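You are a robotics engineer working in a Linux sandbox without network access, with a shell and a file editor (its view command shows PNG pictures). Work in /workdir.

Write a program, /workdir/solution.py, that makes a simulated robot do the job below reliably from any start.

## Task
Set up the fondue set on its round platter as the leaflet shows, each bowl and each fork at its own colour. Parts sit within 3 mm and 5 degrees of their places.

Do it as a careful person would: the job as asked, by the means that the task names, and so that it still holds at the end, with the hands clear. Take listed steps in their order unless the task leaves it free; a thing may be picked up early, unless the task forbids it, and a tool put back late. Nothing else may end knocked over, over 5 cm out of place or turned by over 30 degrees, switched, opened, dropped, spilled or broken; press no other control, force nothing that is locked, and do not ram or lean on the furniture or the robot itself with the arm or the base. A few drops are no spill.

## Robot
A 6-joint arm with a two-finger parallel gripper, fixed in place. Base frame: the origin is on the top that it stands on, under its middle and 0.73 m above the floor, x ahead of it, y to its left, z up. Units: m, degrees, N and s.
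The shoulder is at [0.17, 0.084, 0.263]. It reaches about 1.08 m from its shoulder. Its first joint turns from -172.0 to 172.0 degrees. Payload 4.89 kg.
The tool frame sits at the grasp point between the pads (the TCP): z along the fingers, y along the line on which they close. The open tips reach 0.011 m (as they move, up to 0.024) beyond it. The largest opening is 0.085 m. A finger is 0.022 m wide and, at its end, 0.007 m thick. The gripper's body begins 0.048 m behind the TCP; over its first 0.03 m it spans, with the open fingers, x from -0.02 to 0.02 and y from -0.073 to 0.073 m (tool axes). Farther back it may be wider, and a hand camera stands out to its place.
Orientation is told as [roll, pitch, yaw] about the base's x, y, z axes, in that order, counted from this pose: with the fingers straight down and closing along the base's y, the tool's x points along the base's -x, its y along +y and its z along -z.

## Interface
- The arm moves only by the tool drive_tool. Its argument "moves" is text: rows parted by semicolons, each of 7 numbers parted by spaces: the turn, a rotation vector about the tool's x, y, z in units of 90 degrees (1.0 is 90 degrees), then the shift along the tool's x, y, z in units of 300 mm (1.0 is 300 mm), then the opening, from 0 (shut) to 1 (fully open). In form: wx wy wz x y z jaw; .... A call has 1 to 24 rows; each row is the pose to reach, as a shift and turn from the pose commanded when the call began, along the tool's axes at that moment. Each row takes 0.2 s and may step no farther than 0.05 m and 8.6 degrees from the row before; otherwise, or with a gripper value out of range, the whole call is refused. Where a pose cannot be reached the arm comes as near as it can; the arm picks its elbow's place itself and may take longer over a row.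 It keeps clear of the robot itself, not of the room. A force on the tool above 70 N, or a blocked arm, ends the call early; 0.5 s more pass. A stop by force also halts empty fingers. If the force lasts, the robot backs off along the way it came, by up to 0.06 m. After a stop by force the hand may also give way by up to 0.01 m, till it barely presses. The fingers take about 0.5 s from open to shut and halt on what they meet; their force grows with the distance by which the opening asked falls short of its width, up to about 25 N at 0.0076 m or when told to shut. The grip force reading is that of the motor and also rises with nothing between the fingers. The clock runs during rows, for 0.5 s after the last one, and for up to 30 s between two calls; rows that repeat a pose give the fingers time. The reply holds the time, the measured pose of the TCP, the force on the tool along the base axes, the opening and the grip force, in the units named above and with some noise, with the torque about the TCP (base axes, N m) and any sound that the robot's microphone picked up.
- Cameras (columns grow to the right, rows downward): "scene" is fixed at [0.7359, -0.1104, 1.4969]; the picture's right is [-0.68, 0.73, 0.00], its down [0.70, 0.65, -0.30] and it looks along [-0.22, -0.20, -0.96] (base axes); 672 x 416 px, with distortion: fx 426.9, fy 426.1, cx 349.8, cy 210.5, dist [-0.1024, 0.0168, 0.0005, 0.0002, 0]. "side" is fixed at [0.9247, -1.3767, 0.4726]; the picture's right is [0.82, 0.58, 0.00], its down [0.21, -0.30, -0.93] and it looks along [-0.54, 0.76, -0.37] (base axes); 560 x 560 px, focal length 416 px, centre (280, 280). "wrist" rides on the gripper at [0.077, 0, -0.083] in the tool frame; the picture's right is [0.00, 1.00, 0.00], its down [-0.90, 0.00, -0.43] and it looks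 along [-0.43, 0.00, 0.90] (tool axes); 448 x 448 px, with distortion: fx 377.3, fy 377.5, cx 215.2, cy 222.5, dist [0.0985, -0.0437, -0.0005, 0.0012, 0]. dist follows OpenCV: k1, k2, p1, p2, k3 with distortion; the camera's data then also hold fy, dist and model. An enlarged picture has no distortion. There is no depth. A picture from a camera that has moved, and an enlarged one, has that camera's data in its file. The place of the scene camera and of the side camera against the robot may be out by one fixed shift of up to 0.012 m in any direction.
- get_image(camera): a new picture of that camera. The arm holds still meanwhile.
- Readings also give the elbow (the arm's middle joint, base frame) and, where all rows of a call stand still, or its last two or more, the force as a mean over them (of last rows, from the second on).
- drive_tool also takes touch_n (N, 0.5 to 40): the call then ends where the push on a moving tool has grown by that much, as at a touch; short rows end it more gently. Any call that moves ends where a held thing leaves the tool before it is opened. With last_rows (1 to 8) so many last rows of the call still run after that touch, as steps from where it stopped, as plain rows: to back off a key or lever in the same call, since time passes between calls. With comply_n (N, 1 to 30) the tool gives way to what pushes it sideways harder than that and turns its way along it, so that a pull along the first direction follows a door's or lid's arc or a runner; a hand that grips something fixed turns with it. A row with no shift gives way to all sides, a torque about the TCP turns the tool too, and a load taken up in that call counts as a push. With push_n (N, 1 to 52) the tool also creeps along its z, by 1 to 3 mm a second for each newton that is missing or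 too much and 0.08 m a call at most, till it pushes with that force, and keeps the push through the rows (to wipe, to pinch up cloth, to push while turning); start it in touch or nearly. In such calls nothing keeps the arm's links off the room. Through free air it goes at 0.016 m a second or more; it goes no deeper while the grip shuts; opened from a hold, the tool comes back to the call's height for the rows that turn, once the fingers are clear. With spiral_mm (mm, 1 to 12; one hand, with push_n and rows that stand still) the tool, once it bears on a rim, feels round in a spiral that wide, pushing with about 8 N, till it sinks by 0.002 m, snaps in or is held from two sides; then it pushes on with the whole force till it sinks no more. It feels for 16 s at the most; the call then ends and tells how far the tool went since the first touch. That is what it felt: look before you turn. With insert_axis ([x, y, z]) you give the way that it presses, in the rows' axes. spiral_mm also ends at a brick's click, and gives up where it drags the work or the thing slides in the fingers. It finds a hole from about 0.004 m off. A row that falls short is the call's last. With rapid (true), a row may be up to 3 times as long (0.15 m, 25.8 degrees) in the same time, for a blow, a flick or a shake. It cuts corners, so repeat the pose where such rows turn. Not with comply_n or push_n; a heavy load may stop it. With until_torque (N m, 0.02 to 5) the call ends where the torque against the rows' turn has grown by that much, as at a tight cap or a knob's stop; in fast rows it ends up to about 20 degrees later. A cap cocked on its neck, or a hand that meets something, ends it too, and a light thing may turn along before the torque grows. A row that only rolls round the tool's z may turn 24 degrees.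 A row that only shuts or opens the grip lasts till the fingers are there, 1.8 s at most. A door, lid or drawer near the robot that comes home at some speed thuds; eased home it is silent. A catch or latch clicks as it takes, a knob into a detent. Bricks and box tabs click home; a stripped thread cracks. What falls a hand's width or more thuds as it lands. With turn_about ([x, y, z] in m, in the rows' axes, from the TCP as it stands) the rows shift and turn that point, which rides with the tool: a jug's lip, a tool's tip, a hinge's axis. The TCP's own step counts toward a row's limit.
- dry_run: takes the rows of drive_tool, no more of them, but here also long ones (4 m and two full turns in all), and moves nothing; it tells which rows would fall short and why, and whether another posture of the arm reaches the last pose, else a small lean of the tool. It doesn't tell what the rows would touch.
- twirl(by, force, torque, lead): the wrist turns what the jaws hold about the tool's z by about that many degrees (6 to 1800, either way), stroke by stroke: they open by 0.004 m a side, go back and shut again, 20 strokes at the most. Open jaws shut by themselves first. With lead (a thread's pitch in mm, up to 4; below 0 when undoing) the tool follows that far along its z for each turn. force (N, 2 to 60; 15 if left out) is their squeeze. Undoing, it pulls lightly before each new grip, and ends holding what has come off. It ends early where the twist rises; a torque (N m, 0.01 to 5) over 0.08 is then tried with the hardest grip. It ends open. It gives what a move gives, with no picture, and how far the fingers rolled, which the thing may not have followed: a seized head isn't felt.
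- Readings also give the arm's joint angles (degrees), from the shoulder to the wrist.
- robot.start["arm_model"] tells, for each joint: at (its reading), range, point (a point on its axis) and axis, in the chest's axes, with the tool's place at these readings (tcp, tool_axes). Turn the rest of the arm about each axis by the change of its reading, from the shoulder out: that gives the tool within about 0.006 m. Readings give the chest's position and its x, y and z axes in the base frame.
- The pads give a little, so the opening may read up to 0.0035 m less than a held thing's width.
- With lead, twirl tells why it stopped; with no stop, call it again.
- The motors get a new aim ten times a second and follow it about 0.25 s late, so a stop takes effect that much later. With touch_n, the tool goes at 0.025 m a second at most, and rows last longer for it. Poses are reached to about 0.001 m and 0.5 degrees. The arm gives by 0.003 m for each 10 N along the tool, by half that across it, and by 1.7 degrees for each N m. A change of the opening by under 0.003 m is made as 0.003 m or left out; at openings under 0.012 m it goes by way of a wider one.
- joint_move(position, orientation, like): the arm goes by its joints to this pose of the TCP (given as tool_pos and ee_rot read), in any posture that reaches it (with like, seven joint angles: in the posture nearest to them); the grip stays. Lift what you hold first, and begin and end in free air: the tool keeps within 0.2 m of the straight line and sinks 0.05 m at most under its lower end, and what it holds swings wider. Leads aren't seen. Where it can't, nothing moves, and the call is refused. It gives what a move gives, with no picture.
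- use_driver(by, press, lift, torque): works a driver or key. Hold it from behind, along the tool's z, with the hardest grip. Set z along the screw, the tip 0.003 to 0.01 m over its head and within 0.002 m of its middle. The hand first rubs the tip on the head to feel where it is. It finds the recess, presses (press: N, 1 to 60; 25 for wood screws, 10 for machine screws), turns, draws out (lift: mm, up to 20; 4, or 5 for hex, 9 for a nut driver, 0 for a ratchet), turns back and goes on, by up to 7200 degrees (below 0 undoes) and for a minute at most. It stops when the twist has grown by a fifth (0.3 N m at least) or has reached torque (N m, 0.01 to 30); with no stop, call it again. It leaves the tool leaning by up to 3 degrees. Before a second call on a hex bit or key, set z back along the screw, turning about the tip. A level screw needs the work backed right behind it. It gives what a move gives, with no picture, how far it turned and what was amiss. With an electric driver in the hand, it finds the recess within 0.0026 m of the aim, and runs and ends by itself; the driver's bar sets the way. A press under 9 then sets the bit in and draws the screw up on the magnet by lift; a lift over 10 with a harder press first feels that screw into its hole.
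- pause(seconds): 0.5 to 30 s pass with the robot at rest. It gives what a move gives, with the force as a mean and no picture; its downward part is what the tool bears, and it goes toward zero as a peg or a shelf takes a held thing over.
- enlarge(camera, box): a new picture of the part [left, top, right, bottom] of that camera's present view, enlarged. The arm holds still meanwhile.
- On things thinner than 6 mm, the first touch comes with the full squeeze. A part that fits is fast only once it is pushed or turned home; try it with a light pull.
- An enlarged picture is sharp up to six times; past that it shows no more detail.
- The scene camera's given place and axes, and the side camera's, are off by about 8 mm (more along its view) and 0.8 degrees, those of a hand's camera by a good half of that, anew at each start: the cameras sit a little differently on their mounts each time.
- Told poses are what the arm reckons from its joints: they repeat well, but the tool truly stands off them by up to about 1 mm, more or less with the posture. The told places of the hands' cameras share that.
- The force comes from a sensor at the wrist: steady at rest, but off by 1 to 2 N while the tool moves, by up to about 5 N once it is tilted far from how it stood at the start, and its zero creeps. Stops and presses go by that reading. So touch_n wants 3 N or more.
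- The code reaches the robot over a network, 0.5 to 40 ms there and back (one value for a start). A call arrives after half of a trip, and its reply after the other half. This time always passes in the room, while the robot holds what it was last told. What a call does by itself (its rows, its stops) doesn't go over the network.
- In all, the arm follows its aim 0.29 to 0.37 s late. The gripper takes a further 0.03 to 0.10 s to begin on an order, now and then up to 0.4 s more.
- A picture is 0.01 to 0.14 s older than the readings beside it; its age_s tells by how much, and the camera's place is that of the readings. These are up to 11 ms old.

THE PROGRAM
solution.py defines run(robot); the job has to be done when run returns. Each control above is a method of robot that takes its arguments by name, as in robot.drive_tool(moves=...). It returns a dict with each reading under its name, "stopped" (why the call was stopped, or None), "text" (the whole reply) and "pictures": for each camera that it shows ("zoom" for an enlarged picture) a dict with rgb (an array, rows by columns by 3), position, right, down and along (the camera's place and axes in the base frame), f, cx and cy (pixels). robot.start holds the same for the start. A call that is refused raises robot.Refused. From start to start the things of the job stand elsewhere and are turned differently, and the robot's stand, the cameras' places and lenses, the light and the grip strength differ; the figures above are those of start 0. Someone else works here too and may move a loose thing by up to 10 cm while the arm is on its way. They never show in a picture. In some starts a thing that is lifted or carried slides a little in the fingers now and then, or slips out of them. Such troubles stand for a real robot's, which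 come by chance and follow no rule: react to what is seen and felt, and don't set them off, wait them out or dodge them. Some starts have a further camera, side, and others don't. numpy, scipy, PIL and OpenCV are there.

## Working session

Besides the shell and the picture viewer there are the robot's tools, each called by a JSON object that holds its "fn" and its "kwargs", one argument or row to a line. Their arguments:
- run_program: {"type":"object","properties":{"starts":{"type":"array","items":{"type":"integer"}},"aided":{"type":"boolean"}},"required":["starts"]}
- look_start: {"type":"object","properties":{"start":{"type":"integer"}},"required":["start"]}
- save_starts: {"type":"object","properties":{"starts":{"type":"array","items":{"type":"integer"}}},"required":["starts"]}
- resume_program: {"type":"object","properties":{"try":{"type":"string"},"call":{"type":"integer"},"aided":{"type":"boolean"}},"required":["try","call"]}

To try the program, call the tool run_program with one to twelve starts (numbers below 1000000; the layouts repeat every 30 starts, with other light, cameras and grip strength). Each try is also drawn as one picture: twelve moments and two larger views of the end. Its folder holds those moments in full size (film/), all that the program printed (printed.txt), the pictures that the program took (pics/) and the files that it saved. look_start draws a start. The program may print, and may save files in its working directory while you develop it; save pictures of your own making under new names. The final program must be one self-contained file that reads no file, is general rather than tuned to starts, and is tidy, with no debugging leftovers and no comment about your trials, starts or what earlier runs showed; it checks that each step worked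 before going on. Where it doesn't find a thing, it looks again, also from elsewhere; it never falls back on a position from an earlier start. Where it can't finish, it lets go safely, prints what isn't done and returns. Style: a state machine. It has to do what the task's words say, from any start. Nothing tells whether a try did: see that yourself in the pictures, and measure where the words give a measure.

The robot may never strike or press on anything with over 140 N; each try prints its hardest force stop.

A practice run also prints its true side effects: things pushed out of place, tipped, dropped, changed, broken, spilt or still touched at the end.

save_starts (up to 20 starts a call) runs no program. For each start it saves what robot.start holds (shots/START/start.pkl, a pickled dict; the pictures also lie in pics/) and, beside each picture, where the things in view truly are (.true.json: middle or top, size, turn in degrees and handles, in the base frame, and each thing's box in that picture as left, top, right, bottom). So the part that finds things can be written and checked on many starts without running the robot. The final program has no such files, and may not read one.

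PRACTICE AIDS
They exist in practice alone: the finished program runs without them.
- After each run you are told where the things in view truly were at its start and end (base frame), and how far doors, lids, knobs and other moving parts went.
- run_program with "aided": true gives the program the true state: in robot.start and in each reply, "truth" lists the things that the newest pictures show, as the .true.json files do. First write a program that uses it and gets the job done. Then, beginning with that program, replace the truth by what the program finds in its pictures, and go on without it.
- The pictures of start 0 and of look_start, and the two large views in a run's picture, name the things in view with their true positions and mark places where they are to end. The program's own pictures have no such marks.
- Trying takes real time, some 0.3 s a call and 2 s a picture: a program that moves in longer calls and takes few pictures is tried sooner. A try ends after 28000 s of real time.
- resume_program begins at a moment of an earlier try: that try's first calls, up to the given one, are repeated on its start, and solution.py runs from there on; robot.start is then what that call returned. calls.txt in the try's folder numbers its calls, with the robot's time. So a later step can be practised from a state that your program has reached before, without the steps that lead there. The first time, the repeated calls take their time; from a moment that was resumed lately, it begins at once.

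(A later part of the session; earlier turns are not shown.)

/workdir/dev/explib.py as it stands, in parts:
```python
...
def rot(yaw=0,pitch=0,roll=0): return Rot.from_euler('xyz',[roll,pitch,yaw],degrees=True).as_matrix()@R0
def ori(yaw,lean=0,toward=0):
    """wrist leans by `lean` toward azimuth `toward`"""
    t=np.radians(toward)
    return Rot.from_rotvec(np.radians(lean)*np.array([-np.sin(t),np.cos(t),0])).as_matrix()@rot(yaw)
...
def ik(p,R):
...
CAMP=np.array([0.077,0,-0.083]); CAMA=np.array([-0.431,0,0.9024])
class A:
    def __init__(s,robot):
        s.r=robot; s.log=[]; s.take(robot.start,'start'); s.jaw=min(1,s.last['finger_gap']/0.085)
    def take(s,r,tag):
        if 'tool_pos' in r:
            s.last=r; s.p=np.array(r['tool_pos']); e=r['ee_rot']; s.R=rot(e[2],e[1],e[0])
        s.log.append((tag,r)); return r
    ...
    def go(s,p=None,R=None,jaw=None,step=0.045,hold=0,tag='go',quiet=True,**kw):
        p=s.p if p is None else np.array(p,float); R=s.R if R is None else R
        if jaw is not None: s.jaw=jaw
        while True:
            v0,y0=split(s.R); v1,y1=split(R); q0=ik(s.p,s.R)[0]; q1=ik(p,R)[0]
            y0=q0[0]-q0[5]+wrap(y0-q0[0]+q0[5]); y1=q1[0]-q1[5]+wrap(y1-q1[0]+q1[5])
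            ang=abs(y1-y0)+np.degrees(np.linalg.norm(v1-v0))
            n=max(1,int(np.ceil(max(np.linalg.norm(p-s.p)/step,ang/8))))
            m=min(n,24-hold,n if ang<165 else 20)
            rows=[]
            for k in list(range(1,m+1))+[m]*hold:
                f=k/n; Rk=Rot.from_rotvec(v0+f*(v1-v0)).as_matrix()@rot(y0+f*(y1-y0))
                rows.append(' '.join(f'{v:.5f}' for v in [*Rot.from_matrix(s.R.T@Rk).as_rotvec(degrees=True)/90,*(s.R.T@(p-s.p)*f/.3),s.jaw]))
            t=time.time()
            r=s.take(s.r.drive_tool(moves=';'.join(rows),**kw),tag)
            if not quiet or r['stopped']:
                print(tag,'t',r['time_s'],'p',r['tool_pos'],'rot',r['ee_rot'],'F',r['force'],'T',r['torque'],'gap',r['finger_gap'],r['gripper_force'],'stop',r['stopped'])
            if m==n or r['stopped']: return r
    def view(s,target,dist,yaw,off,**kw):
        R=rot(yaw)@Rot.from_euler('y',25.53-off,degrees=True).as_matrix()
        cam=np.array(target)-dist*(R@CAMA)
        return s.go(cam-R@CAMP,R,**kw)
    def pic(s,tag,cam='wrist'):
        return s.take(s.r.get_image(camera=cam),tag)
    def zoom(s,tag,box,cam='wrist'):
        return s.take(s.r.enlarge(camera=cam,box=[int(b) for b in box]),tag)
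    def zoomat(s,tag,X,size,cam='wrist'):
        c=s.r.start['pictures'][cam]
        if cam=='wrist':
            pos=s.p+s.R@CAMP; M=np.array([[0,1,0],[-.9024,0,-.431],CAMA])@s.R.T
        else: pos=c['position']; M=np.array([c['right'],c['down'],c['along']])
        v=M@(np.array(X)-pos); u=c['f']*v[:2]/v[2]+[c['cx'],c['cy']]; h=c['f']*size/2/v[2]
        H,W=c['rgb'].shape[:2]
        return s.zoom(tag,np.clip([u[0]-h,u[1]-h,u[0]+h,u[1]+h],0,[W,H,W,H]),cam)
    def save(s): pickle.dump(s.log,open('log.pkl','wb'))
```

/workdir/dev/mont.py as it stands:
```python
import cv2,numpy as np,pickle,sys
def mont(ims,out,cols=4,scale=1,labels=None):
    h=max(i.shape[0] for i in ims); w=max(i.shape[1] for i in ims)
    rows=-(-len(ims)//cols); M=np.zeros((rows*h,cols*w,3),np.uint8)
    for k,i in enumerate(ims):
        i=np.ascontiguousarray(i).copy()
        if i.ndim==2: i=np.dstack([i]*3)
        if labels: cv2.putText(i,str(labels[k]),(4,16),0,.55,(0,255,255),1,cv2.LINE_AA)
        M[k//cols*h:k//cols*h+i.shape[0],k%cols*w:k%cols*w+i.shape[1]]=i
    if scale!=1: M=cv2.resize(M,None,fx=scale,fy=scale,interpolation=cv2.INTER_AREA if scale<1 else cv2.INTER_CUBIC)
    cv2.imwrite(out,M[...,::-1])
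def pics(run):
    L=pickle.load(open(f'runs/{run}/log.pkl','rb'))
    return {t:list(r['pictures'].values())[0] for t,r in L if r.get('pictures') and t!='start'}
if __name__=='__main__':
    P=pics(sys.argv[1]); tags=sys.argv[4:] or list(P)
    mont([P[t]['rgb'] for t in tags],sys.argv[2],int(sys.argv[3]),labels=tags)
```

View /workdir/tmp/a.png

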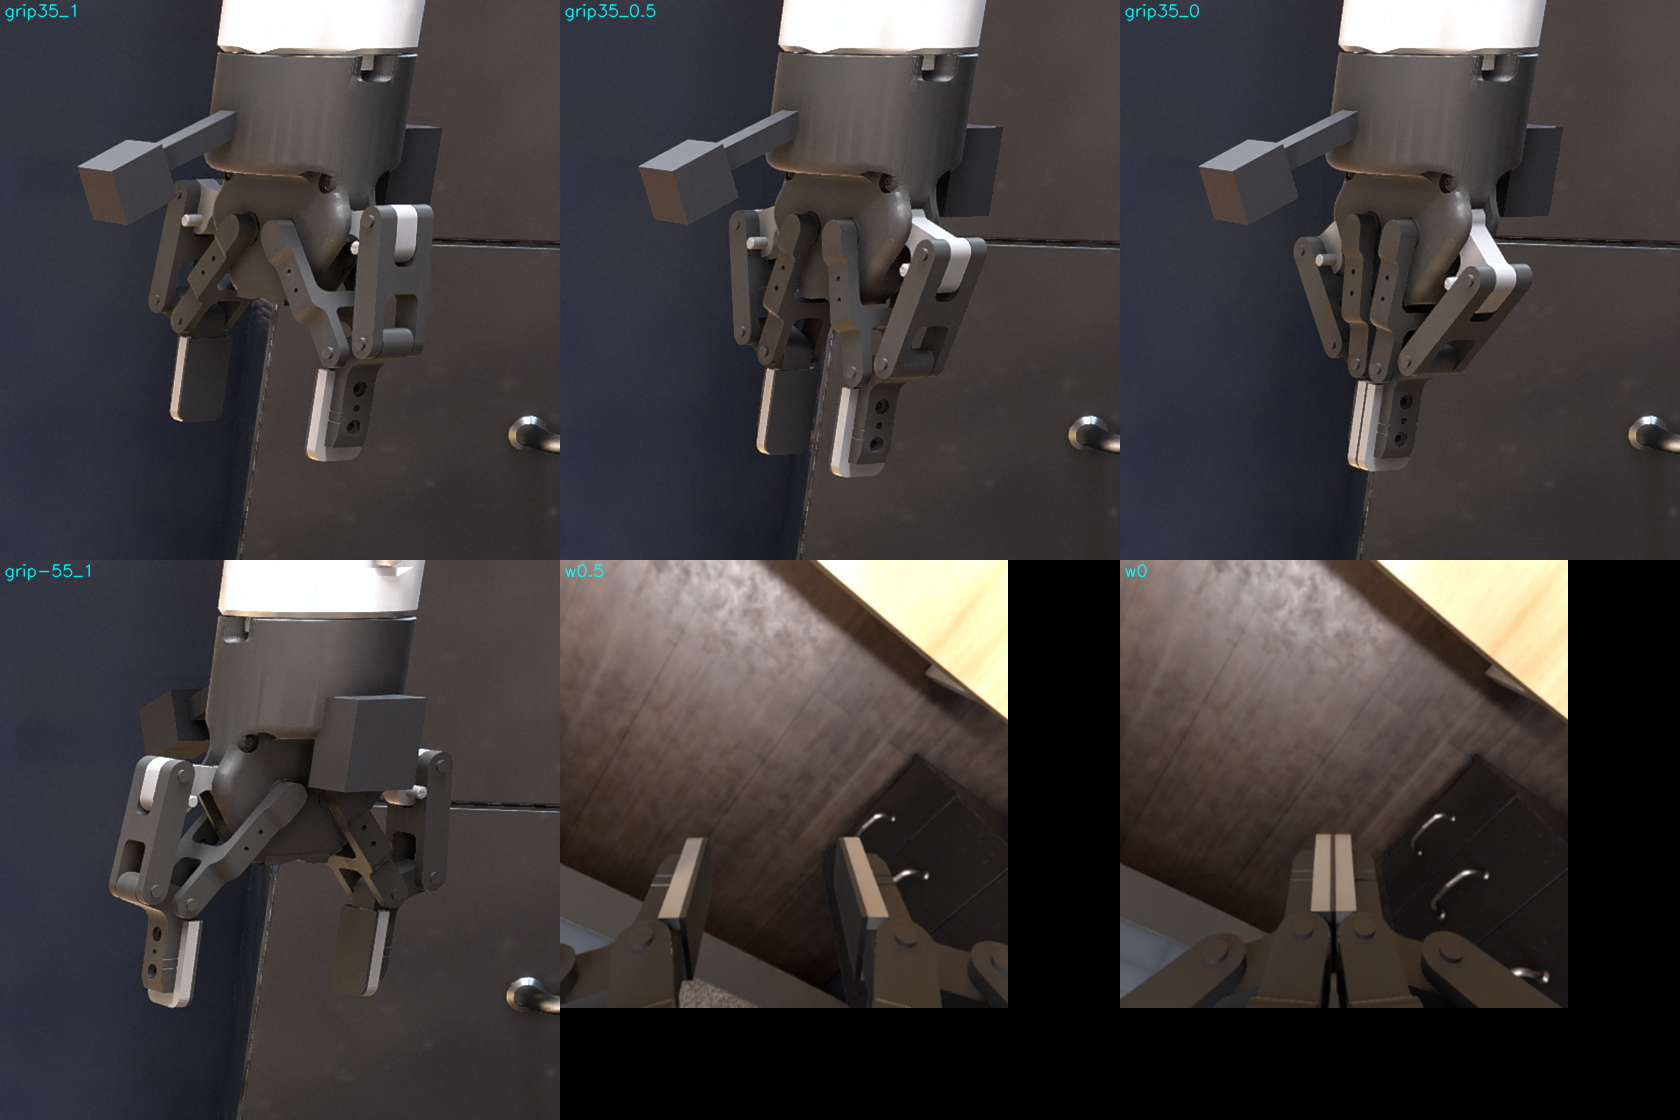

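```bash
cd /workdir
python3 -c "
import pickle
L=pickle.load(open('runs/010_start1/log.pkl','rb'))
prev=None;pr=None
for tag,r in L:
    T={t['name']:t['centre'][:2] for t in r.get('truth',[])}
    w=T.get('white sauce bowl')
    if w!=prev: print(pr,'->',tag,r.get('time_s'),r.get('tool_pos'),r.get('force'),w)
    prev=w; pr=(r.get('time_s'),r.get('tool_pos'))
"
cat dev/explib.py > solution.py; cat >> solution.py <<'E'
def run(robot):
    a=A(robot)
    def st(): return [a.T(n)['centre'][:2] for n in ('green fondue','yellow fondue','blue sauce','burner top')]
    g=np.array(a.T('green fondue')['centre']); y=np.array(a.T('yellow fondue')['centre']); m=(g+y)/2
    a.go([0.5,0.0,0.35])
    R=ori(0,65,0)
    a.go([m[0]+0.15,m[1],0.3],R,jaw=0.052/0.085)
    a.go([m[0]+0.08,m[1],0.10],R); a.pic('front')
    a.zoomat('s0',[m[0],m[1],0.1],0.3,'side')
    a.go([m[0]+0.02,m[1],0.10],R,quiet=False)
    a.go([m[0]+0.02,m[1],0.06],R,touch_n=3,quiet=False)
    top=a.p[2]
    a.go([m[0]+0.02,m[1],top+0.008],R)
    a.go([m[0]-0.014,m[1],top+0.008],R,step=0.01,quiet=False); print(st())
    a.go([m[0]-0.014,m[1],top-0.02],R,touch_n=3,quiet=False)
    a.pic('hook'); a.zoomat('s1',[m[0],m[1],0.1],0.2,'side')
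    p=a.p.copy()
    for k in range(4):
        a.go(p+[0.024*(k+1),0,-0.001],R,step=0.004,quiet=False); print(st())
    a.zoomat('s2',a.p,0.2,'side')
    a.go(a.p+[0,0,0.012],quiet=False)
    a.go(a.p+[0.1,0,0.05]); print(st())
    a.go([0.55,-0.15,0.35],rot(0),jaw=1)
    for n in ['spirit burner','burner top','red sauce','iron pot','fondue pot','splash']:
        t=a.T(n); c=np.array(t['centre']); s=max(t['size'])*1.15
        far=c[1]<-0.5
        for k,(yaw,off,d) in enumerate([(-90,0,0.42),(-180,55,0.42)] if far else [(0,0,0.45),(-180,60,0.3)]):
            if n=='fondue pot' and k: yaw=-210
            a.go([a.p[0],a.p[1],max(a.p[2],0.3)])
            R=rot(yaw)@Rot.from_euler('y',25.53-off,degrees=True).as_matrix(); p=c-d*(R@CAMA)-R@CAMP
            a.go([p[0],p[1],max(p[2],0.3)],R); a.go(p,R,hold=2)
            a.zoomat(f'{n}{k}',c,s)
    print(st())
    a.save()
E
```

```text
None -> start 0.0 [0.479, 0.1853, 0.353] [0.0, 0.0, 0.0] [0.388, -0.112]
(28.0, [0.3454, -0.0724, 0.2997]) -> go 29.6 [0.346, -0.0715, 0.0803] [-0.2, -0.5, 0.2] [0.388, -0.082]
(32.8, [0.3418, -0.0719, 0.0713]) -> go 33.6 [0.3501, -0.0716, 0.0672] [-0.7, -0.3, 0.4] [0.389, -0.082]
(36.1, [0.3418, -0.0719, 0.065]) -> go 38.0 [0.3502, -0.075, 0.0763] [0.0, -0.2, 0.3] [0.39, -0.082]
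```

{"fn": "run_program", "kwargs": {
  "starts": [1],
  "aided": true
}}

```text
start 1: the program ran to its end; ended at 90 s after 73 calls; force stops 0; side effects: none; picture: runs/011_start1/film.png
truly, at the start (base frame, m): fondue platter middle [0.266, -0.47, 0.041], turned 90.0 degrees; spirit burner middle [0.385, -0.264, 0.023], turned 89.0 degrees; burner top middle [0.298, -0.263, 0.02], turned 89.0 degrees; iron pot stand middle [0.457, -0.727, 0.049], turned -102.0 degrees; fondue pot middle [0.111, -0.835, 0.05], turned 166.0 degrees; splash ring middle [0.369, -0.926, 0.022], turned 71.0 degrees; red sauce bowl middle [0.3, -0.111, 0.026], turned 89.0 degrees; red fondue fork middle [0.192, -0.167, 0.123], turned 89.0 degrees; yellow sauce bowl middle [0.387, -0.188, 0.026], turned 89.0 degrees; yellow fondue fork middle [0.194, -0.047, 0.123], turned 89.0 degrees; green sauce bowl middle [0.267, -0.017, 0.026], turned -152.0 degrees; green fondue fork middle [0.19, -0.247, 0.123], turned 89.0 degrees; blue sauce bowl middle [0.417, -0.02, 0.026], turned -137.0 degrees; blue fondue fork middle [0.193, -0.087, 0.123], turned 89.0 degrees; white sauce bowl middle [0.388, -0.112, 0.026], turned 89.0 degrees; white fondue fork middle [0.192, -0.127, 0.123], turned 89.0 degrees
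truly, at the end (base frame, m): fondue platter middle [0.266, -0.47, 0.041], turned 90.0 degrees; spirit burner middle [0.465, -0.292, 0.023], turned 83.0 degrees; burner top middle [0.379, -0.276, 0.02], turned 83.0 degrees; iron pot stand middle [0.457, -0.727, 0.049], turned -102.0 degrees; fondue pot middle [0.111, -0.835, 0.05], turned 166.0 degrees; splash ring middle [0.369, -0.926, 0.022], turned 71.0 degrees; red sauce bowl middle [0.397, -0.125, 0.026], turned 82.0 degrees; red fondue fork middle [0.282, -0.169, 0.123], turned 85.0 degrees; yellow sauce bowl middle [0.476, -0.214, 0.026], turned 79.0 degrees; yellow fondue fork middle [0.297, -0.05, 0.123], turned 84.0 degrees; green sauce bowl middle [0.376, -0.03, 0.026], turned -160.0 degrees; green fondue fork middle [0.275, -0.249, 0.123], turned 84.0 degrees; blue sauce bowl middle [0.522, -0.047, 0.026], turned -144.0 degrees; blue fondue fork middle [0.29, -0.086, 0.123], turned 84.0 degrees; white sauce bowl middle [0.486, -0.14, 0.026], turned 79.0 degrees; white fondue fork middle [0.286, -0.129, 0.123], turned 85.0 degrees
go t 6.7 p [0.2129, -0.147, 0.0995] rot [-0.1, 65.0, 0.1] F [0.3, -0.5, 1.8] T [0.08, -0.21, -0.1] gap 0.0519 0.1 stop None
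go t 8.2 p [0.2124, -0.1479, 0.0862] rot [-0.1, 65.2, -0.3] F [0.5, -0.7, 4.0] T [0.07, -0.26, -0.06] gap 0.0519 0.1 stop stopped in row 1: the force on the tool changed by as much as was asked; the commanded pose now lies on the row's line, as far along as the tool got
go t 10.6 p [0.1781, -0.1474, 0.0941] rot [-0.1, 65.1, -0.2] F [-0.5, 0.3, 1.4] T [0.03, -0.22, -0.02] gap 0.0519 0.1 stop None
[[0.191, -0.247], [0.194, -0.047], [0.417, -0.02], [0.298, -0.263]]
go t 12.1 p [0.178, -0.1473, 0.0814] rot [-0.2, 65.1, -0.6] F [0.0, -0.6, 2.7] T [0.03, -0.21, -0.08] gap 0.0525 0.3 stop stopped in row 1: the force on the tool changed by as much as was asked; the commanded pose now lies on the row's line, as far along as the tool got
go t 14.2 p [0.1986, -0.147, 0.0827] rot [-0.5, 65.8, -0.4] F [-11.4, 0.0, 18.1] T [-0.11, 0.03, -0.18] gap 0.0519 0.0 stop None
[[0.209, -0.247], [0.211, -0.047], [0.432, -0.017], [0.315, -0.262]]
go t 16.2 p [0.2284, -0.1471, 0.0826] rot [-0.8, 64.6, -0.5] F [-6.0, -0.5, 20.9] T [-0.32, -0.02, -0.16] gap 0.0525 0.7 stop None
[[0.239, -0.248], [0.242, -0.047], [0.466, -0.023], [0.344, -0.264]]
go t 18.0 p [0.2509, -0.1479, 0.0822] rot [-2.2, 64.8, -2.1] F [-3.9, -2.7, 30.1] T [-0.8, 0.01, -0.31] gap 0.0531 2.7 stop None
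[[0.256, -0.25], [0.275, -0.051], [0.5, -0.046], [0.359, -0.277]]
go t 19.8 p [0.2722, -0.1466, 0.0823] rot [-1.2, 65.4, -1.3] F [-9.2, -3.6, 35.3] T [-1.01, 0.13, -0.44] gap 0.0531 3.2 stop None
[[0.276, -0.249], [0.297, -0.05], [0.522, -0.047], [0.379, -0.276]]
go t 20.6 p [0.2743, -0.1467, 0.0863] rot [3.0, 64.5, 2.8] F [0.1, -0.5, 1.6] T [0.07, -0.2, -0.11] gap 0.0519 0.0 stop None
[[0.275, -0.249], [0.297, -0.05], [0.522, -0.047], [0.379, -0.276]]
[[0.275, -0.249], [0.297, -0.05], [0.522, -0.047], [0.379, -0.276]]
```

```bash
cd /workdir; python3 dev/mont.py 011_start1 tmp/a.png 3 front hook s1;  python3 -c "
import sys; sys.path.insert(0,'dev')
from mont import *
P=pics('011_start1'); T=list(P)[5:]
mont([P[t]['rgb'] for t in T],'tmp/b.png',4,labels=T)"
```

```text
(no output)
```

View /workdir/tmp/a.png

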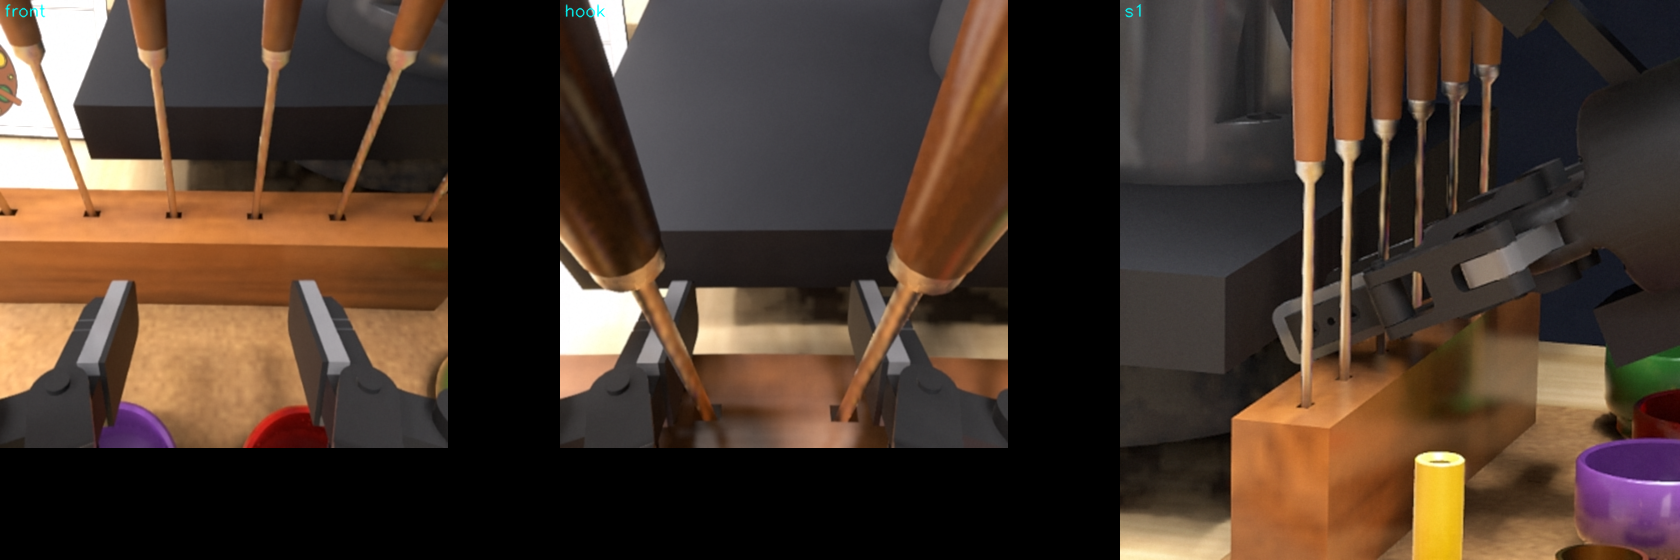

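View /workdir/tmp/b.png

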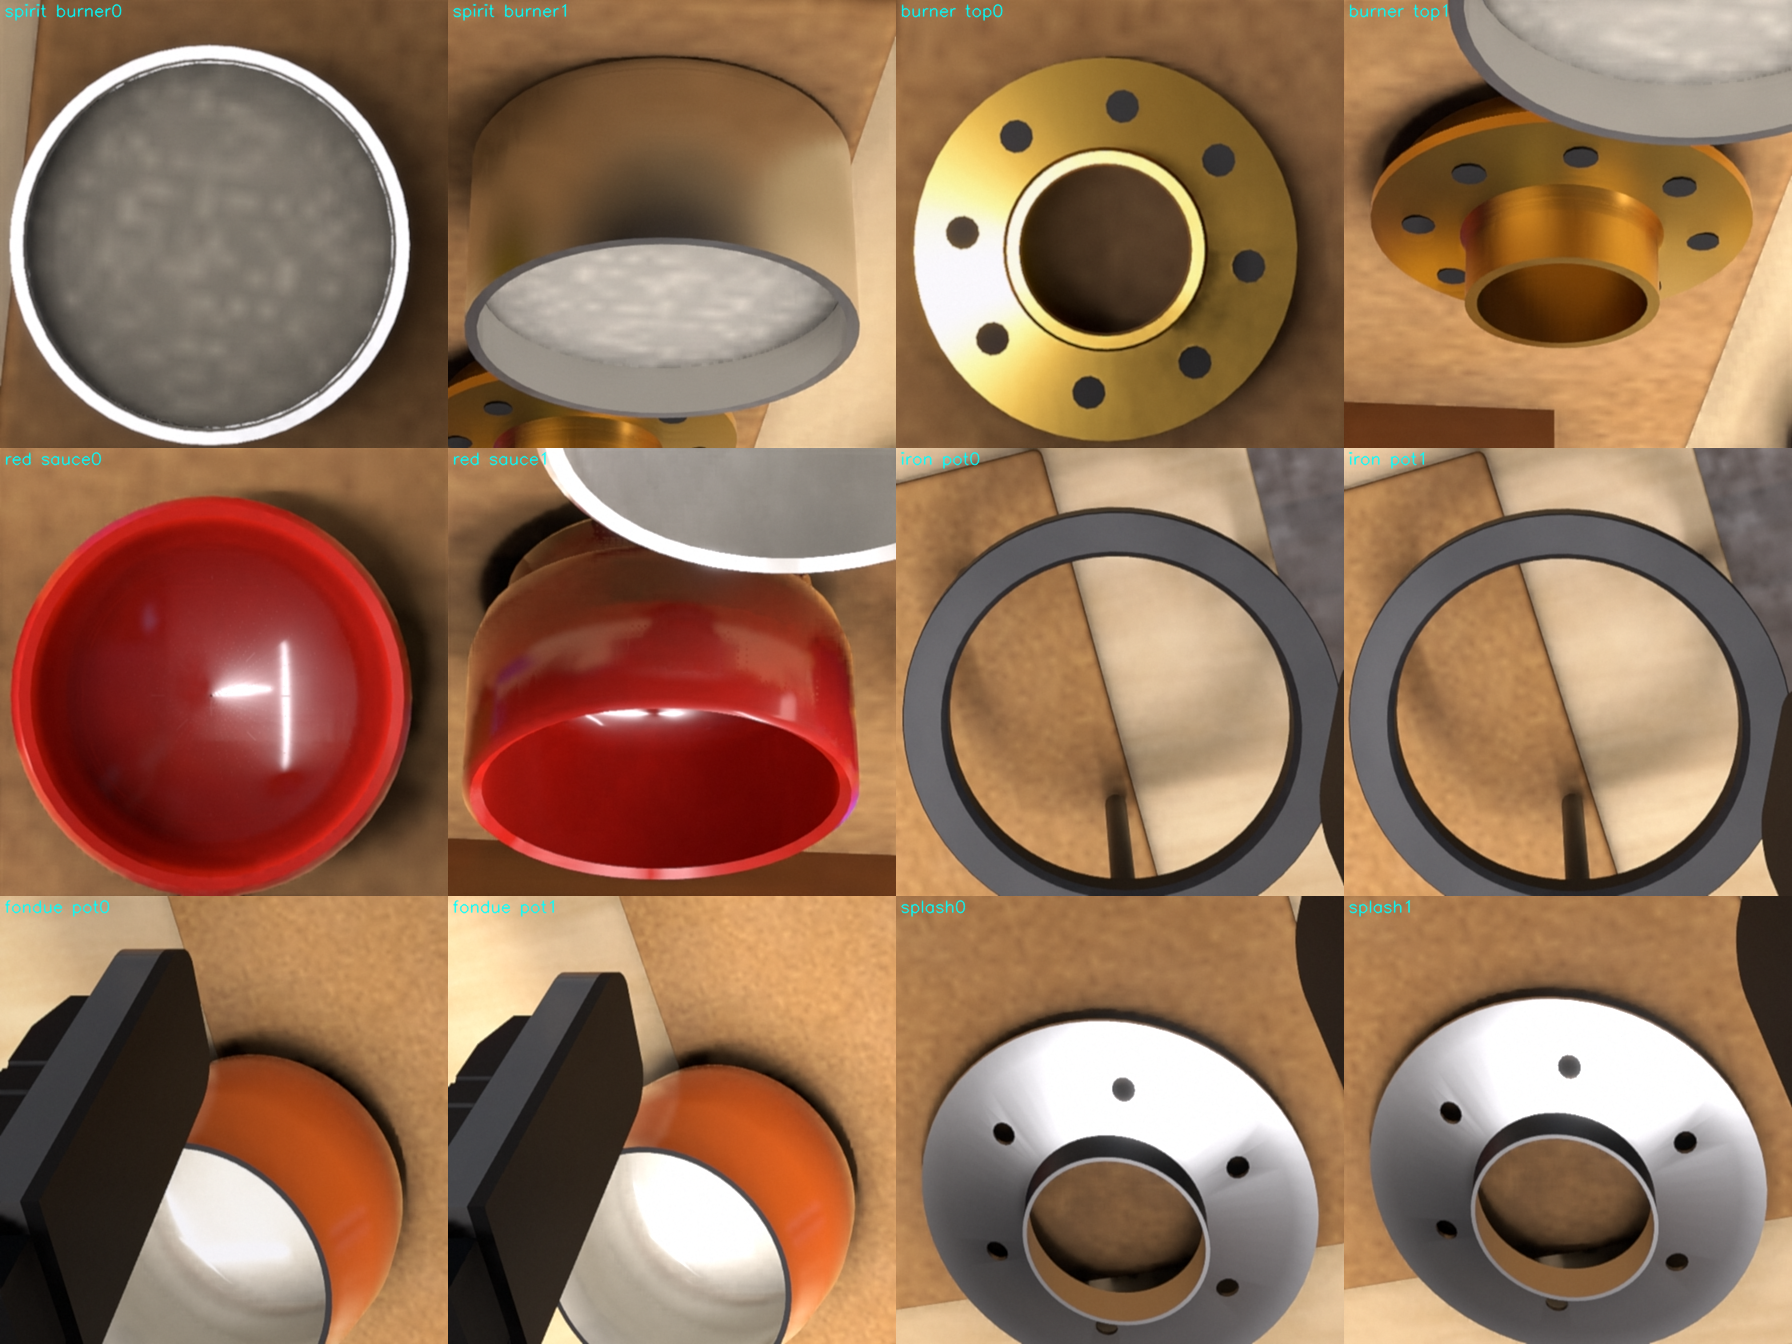

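```bash
cd /workdir
python3 - <<'E'
s=open('dev/explib.py').read()
s=s.replace("s.take(robot.start,'start');","s.take(robot.start,'start'); s.p,s.R=s.mp,s.mR;")
s=s.replace("s.last=r; s.p=np.array(r['tool_pos']); e=r['ee_rot']; s.R=rot(e[2],e[1],e[0])","s.last=r; s.mp=np.array(r['tool_pos']); e=r['ee_rot']; s.mR=rot(e[2],e[1],e[0])")
s=s.replace("""            if not quiet or""","""            if not r['stopped']:
                s.p,s.R=s.p+f*(p-s.p),Rk
                if np.linalg.norm(s.p-s.mp)>0.015: print('short',s.p,s.mp,r['text'][-300:]); s.p,s.R=s.mp,s.mR; return r
            elif "row's line" in r['stopped']:
                d=p-s.p; s.p=s.p+d*((s.mp-s.p)@d)/(d@d)
            else: s.p,s.R=s.mp,s.mR
            if not quiet or""")
s=s.replace("'stop',r['stopped'])","'stop',(r['stopped'] or '')[:90])")
open('dev/explib.py','w').write(s)
E
cat dev/explib.py > solution.py; cat >> solution.py <<'E'
def run(robot):
    a=A(robot)
    def st(): return [a.T(n)['centre'][:2] for n in ('green fondue','yellow fondue','blue sauce','burner top')]
    g=np.array(a.T('green fondue')['centre']); y=np.array(a.T('yellow fondue')['centre']); m=(g+y)/2
    a.go([0.5,0.15,0.35])
    for n in ['iron pot','fondue pot','splash']:
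        t=a.T(n); c=np.array(t['centre']); s=max(t['size'])*1.3
        for cam in ('side','scene'): a.zoomat(f'{n}_{cam}',c,s,cam)
    R=ori(0,65,0)
    a.go([m[0]+0.15,m[1],0.3],R,jaw=0.052/0.085)
    a.go([m[0]+0.08,m[1],0.094],R)
    a.go([m[0]-0.014,m[1],0.094],R,step=0.02); print(st())
    a.go([m[0]-0.014,m[1],0.07],R,touch_n=3,quiet=False)
    p=a.p.copy()
    for k in range(4):
        a.go(p+[0.024*(k+1),0,0],R,step=0.004,quiet=False); print(st())
    a.go(a.p+[0,0,0.012])
    a.go(a.p+[0.1,0,0.05]); print(st())
    a.go([0.55,-0.15,0.35],rot(0),jaw=1)
    for n in ['iron pot','fondue pot','splash']:
        t=a.T(n); c=np.array(t['centre']); s=max(t['size'])*1.2
        for k,(yaw,off,d) in enumerate([(-75,45,0.45),(-110,55,0.45),(-40,50,0.45),(-75,65,0.5)]):
            R=rot(yaw)@Rot.from_euler('y',25.53-off,degrees=True).as_matrix(); p=c-d*(R@CAMA)-R@CAMP
            q=ik(p,R)[0]
            if q[2]<25 or q[0]<-97: print('skip',n,k,q.round()); continue
            a.go(p,R,hold=2)
            a.zoomat(f'{n}{k}',c,s)
    a.view([0.0,-0.48,0.1],0.5,-180,45,hold=2); a.pic('leaflet')
    for i,b in enumerate([(100,60,220,180),(220,60,340,180),(100,140,220,260),(220,140,340,260)]): a.zoom(f'leaf{i}',b)
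    print(st())
    a.save()
E
```

```text
(no output)
```

{"fn": "run_program", "kwargs": {
  "starts": [6],
  "aided": true
}}

```text
start 6: the program ran to its end; ended at 50 s after 40 calls; force stops 0; side effects: fon bowl yellow on the floor; fon bowl white broken; picture: runs/012_start6/film.png
truly, at the start (base frame, m): fondue platter middle [0.249, -0.467, 0.041], turned 90.0 degrees; spirit burner middle [0.395, -0.264, 0.023], turned 90.0 degrees; burner top middle [0.307, -0.264, 0.02], turned 90.0 degrees; iron pot stand middle [0.382, -0.732, 0.052], turned 90.0 degrees; fondue pot middle [0.157, -0.851, 0.05], turned 113.0 degrees; splash ring middle [0.436, -0.886, 0.022], turned 178.0 degrees; red sauce bowl middle [0.307, -0.112, 0.026], turned 90.0 degrees; red fondue fork middle [0.2, -0.17, 0.123], turned 90.0 degrees; yellow sauce bowl middle [0.455, -0.175, 0.022], turned -121.0 degrees; yellow fondue fork middle [0.2, -0.05, 0.123], turned 90.0 degrees; green sauce bowl middle [0.262, -0.018, 0.026], turned 91.0 degrees; green fondue fork middle [0.2, -0.25, 0.123], turned 90.0 degrees; blue sauce bowl middle [0.389, -0.065, 0.026], turned -16.0 degrees; blue fondue fork middle [0.2, -0.09, 0.123], turned 90.0 degrees; white sauce bowl middle [0.477, -0.082, 0.018], turned -19.0 degrees; white fondue fork middle [0.2, -0.13, 0.123], turned 90.0 degrees
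truly, at the end (base frame, m): fondue platter middle [0.249, -0.467, 0.041], turned 90.0 degrees; spirit burner middle [0.482, -0.264, 0.023], turned 90.0 degrees; burner top middle [0.394, -0.264, 0.02], turned 90.0 degrees; iron pot stand middle [0.382, -0.732, 0.052], turned 90.0 degrees; fondue pot middle [0.157, -0.851, 0.05], turned 113.0 degrees; splash ring middle [0.436, -0.886, 0.022], turned 178.0 degrees; red sauce bowl middle [0.394, -0.112, 0.026], turned 90.0 degrees; red fondue fork middle [0.288, -0.17, 0.123], turned 90.0 degrees; yellow sauce bowl middle [0.085, -0.653, -0.701], turned 6.0 degrees; yellow fondue fork middle [0.285, -0.05, 0.123], turned 90.0 degrees; green sauce bowl middle [0.348, -0.018, 0.026], turned 91.0 degrees; green fondue fork middle [0.288, -0.25, 0.123], turned 90.0 degrees; blue sauce bowl middle [0.476, -0.064, 0.026], turned -15.0 degrees; blue fondue fork middle [0.286, -0.09, 0.123], turned 90.0 degrees; white sauce bowl middle [1.641, -2.4, -60.715], turned -15.0 degrees; white fondue fork middle [0.287, -0.13, 0.123], turned 90.0 degrees
[[0.2, -0.25], [0.2, -0.05], [0.389, -0.065], [0.307, -0.264]]
go t 10.1 p [0.1856, -0.1504, 0.0811] rot [-0.3, 65.0, -0.2] F [0.4, 4.1, 0.6] T [-0.27, 0.16, 0.56] gap 0.0521 0.3 stop stopped in row 1: the force on the tool changed by as much as was asked; the commanded pos
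go t 12.0 p [0.2067, -0.1495, 0.083] rot [-0.1, 65.4, -0.2] F [-9.1, 4.0, 9.6] T [-0.37, 0.28, 0.56] gap 0.0521 0.0 stop 
[[0.218, -0.25], [0.218, -0.05], [0.406, -0.065], [0.324, -0.264]]
go t 13.8 p [0.2311, -0.1499, 0.0834] rot [0.0, 65.5, 0.0] F [-9.4, 3.6, 9.8] T [-0.29, 0.36, 0.54] gap 0.0521 0.1 stop 
[[0.241, -0.25], [0.24, -0.05], [0.429, -0.064], [0.347, -0.264]]
go t 15.9 p [0.2542, -0.1498, 0.0838] rot [0.1, 65.7, 0.1] F [-12.2, 1.0, 14.1] T [-0.21, 0.45, 0.49] gap 0.0515 0.1 stop 
[[0.263, -0.251], [0.261, -0.05], [0.45, -0.064], [0.369, -0.264]]
go t 17.9 p [0.2793, -0.1498, 0.0844] rot [0.0, 65.6, 0.0] F [-8.5, 3.9, 13.7] T [-0.33, 0.37, 0.56] gap 0.0521 0.1 stop 
[[0.288, -0.251], [0.284, -0.05], [0.475, -0.064], [0.394, -0.264]]
[[0.288, -0.25], [0.285, -0.05], [0.476, -0.064], [0.394, -0.264]]
skip iron pot 2 [-98.   8. 111. 132.  69. -56.]
skip fondue pot 0 [-102.   13.  102.  132.   81.  -25.]
skip fondue pot 2 [-116.   24.   87.  118.   66.  -75.]
skip fondue pot 3 [-116.    3.  139.  174.   65.  -34.]
[[0.288, -0.25], [0.285, -0.05], [0.476, -0.064], [0.394, -0.264]]
```

```bash
cd /workdir; python3 -c "
import sys; sys.path.insert(0,'dev')
from mont import *
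P=pics('012_start6'); print(list(P))
T=[t for t in P if t.endswith('_side')]
mont([P[t]['rgb'] for t in T],'tmp/a.png',3,labels=T)
T=[t for t in P if '_s' not in t]
mont([P[t]['rgb'] for t in T],'tmp/b.png',5,0.85,labels=T)"
```

```text
['iron pot_side', 'iron pot_scene', 'fondue pot_side', 'fondue pot_scene', 'splash_side', 'splash_scene', 'iron pot0', 'iron pot1', 'iron pot3', 'fondue pot1', 'splash0', 'splash1', 'splash2', 'splash3', 'leaflet', 'leaf0', 'leaf1', 'leaf2', 'leaf3']
```

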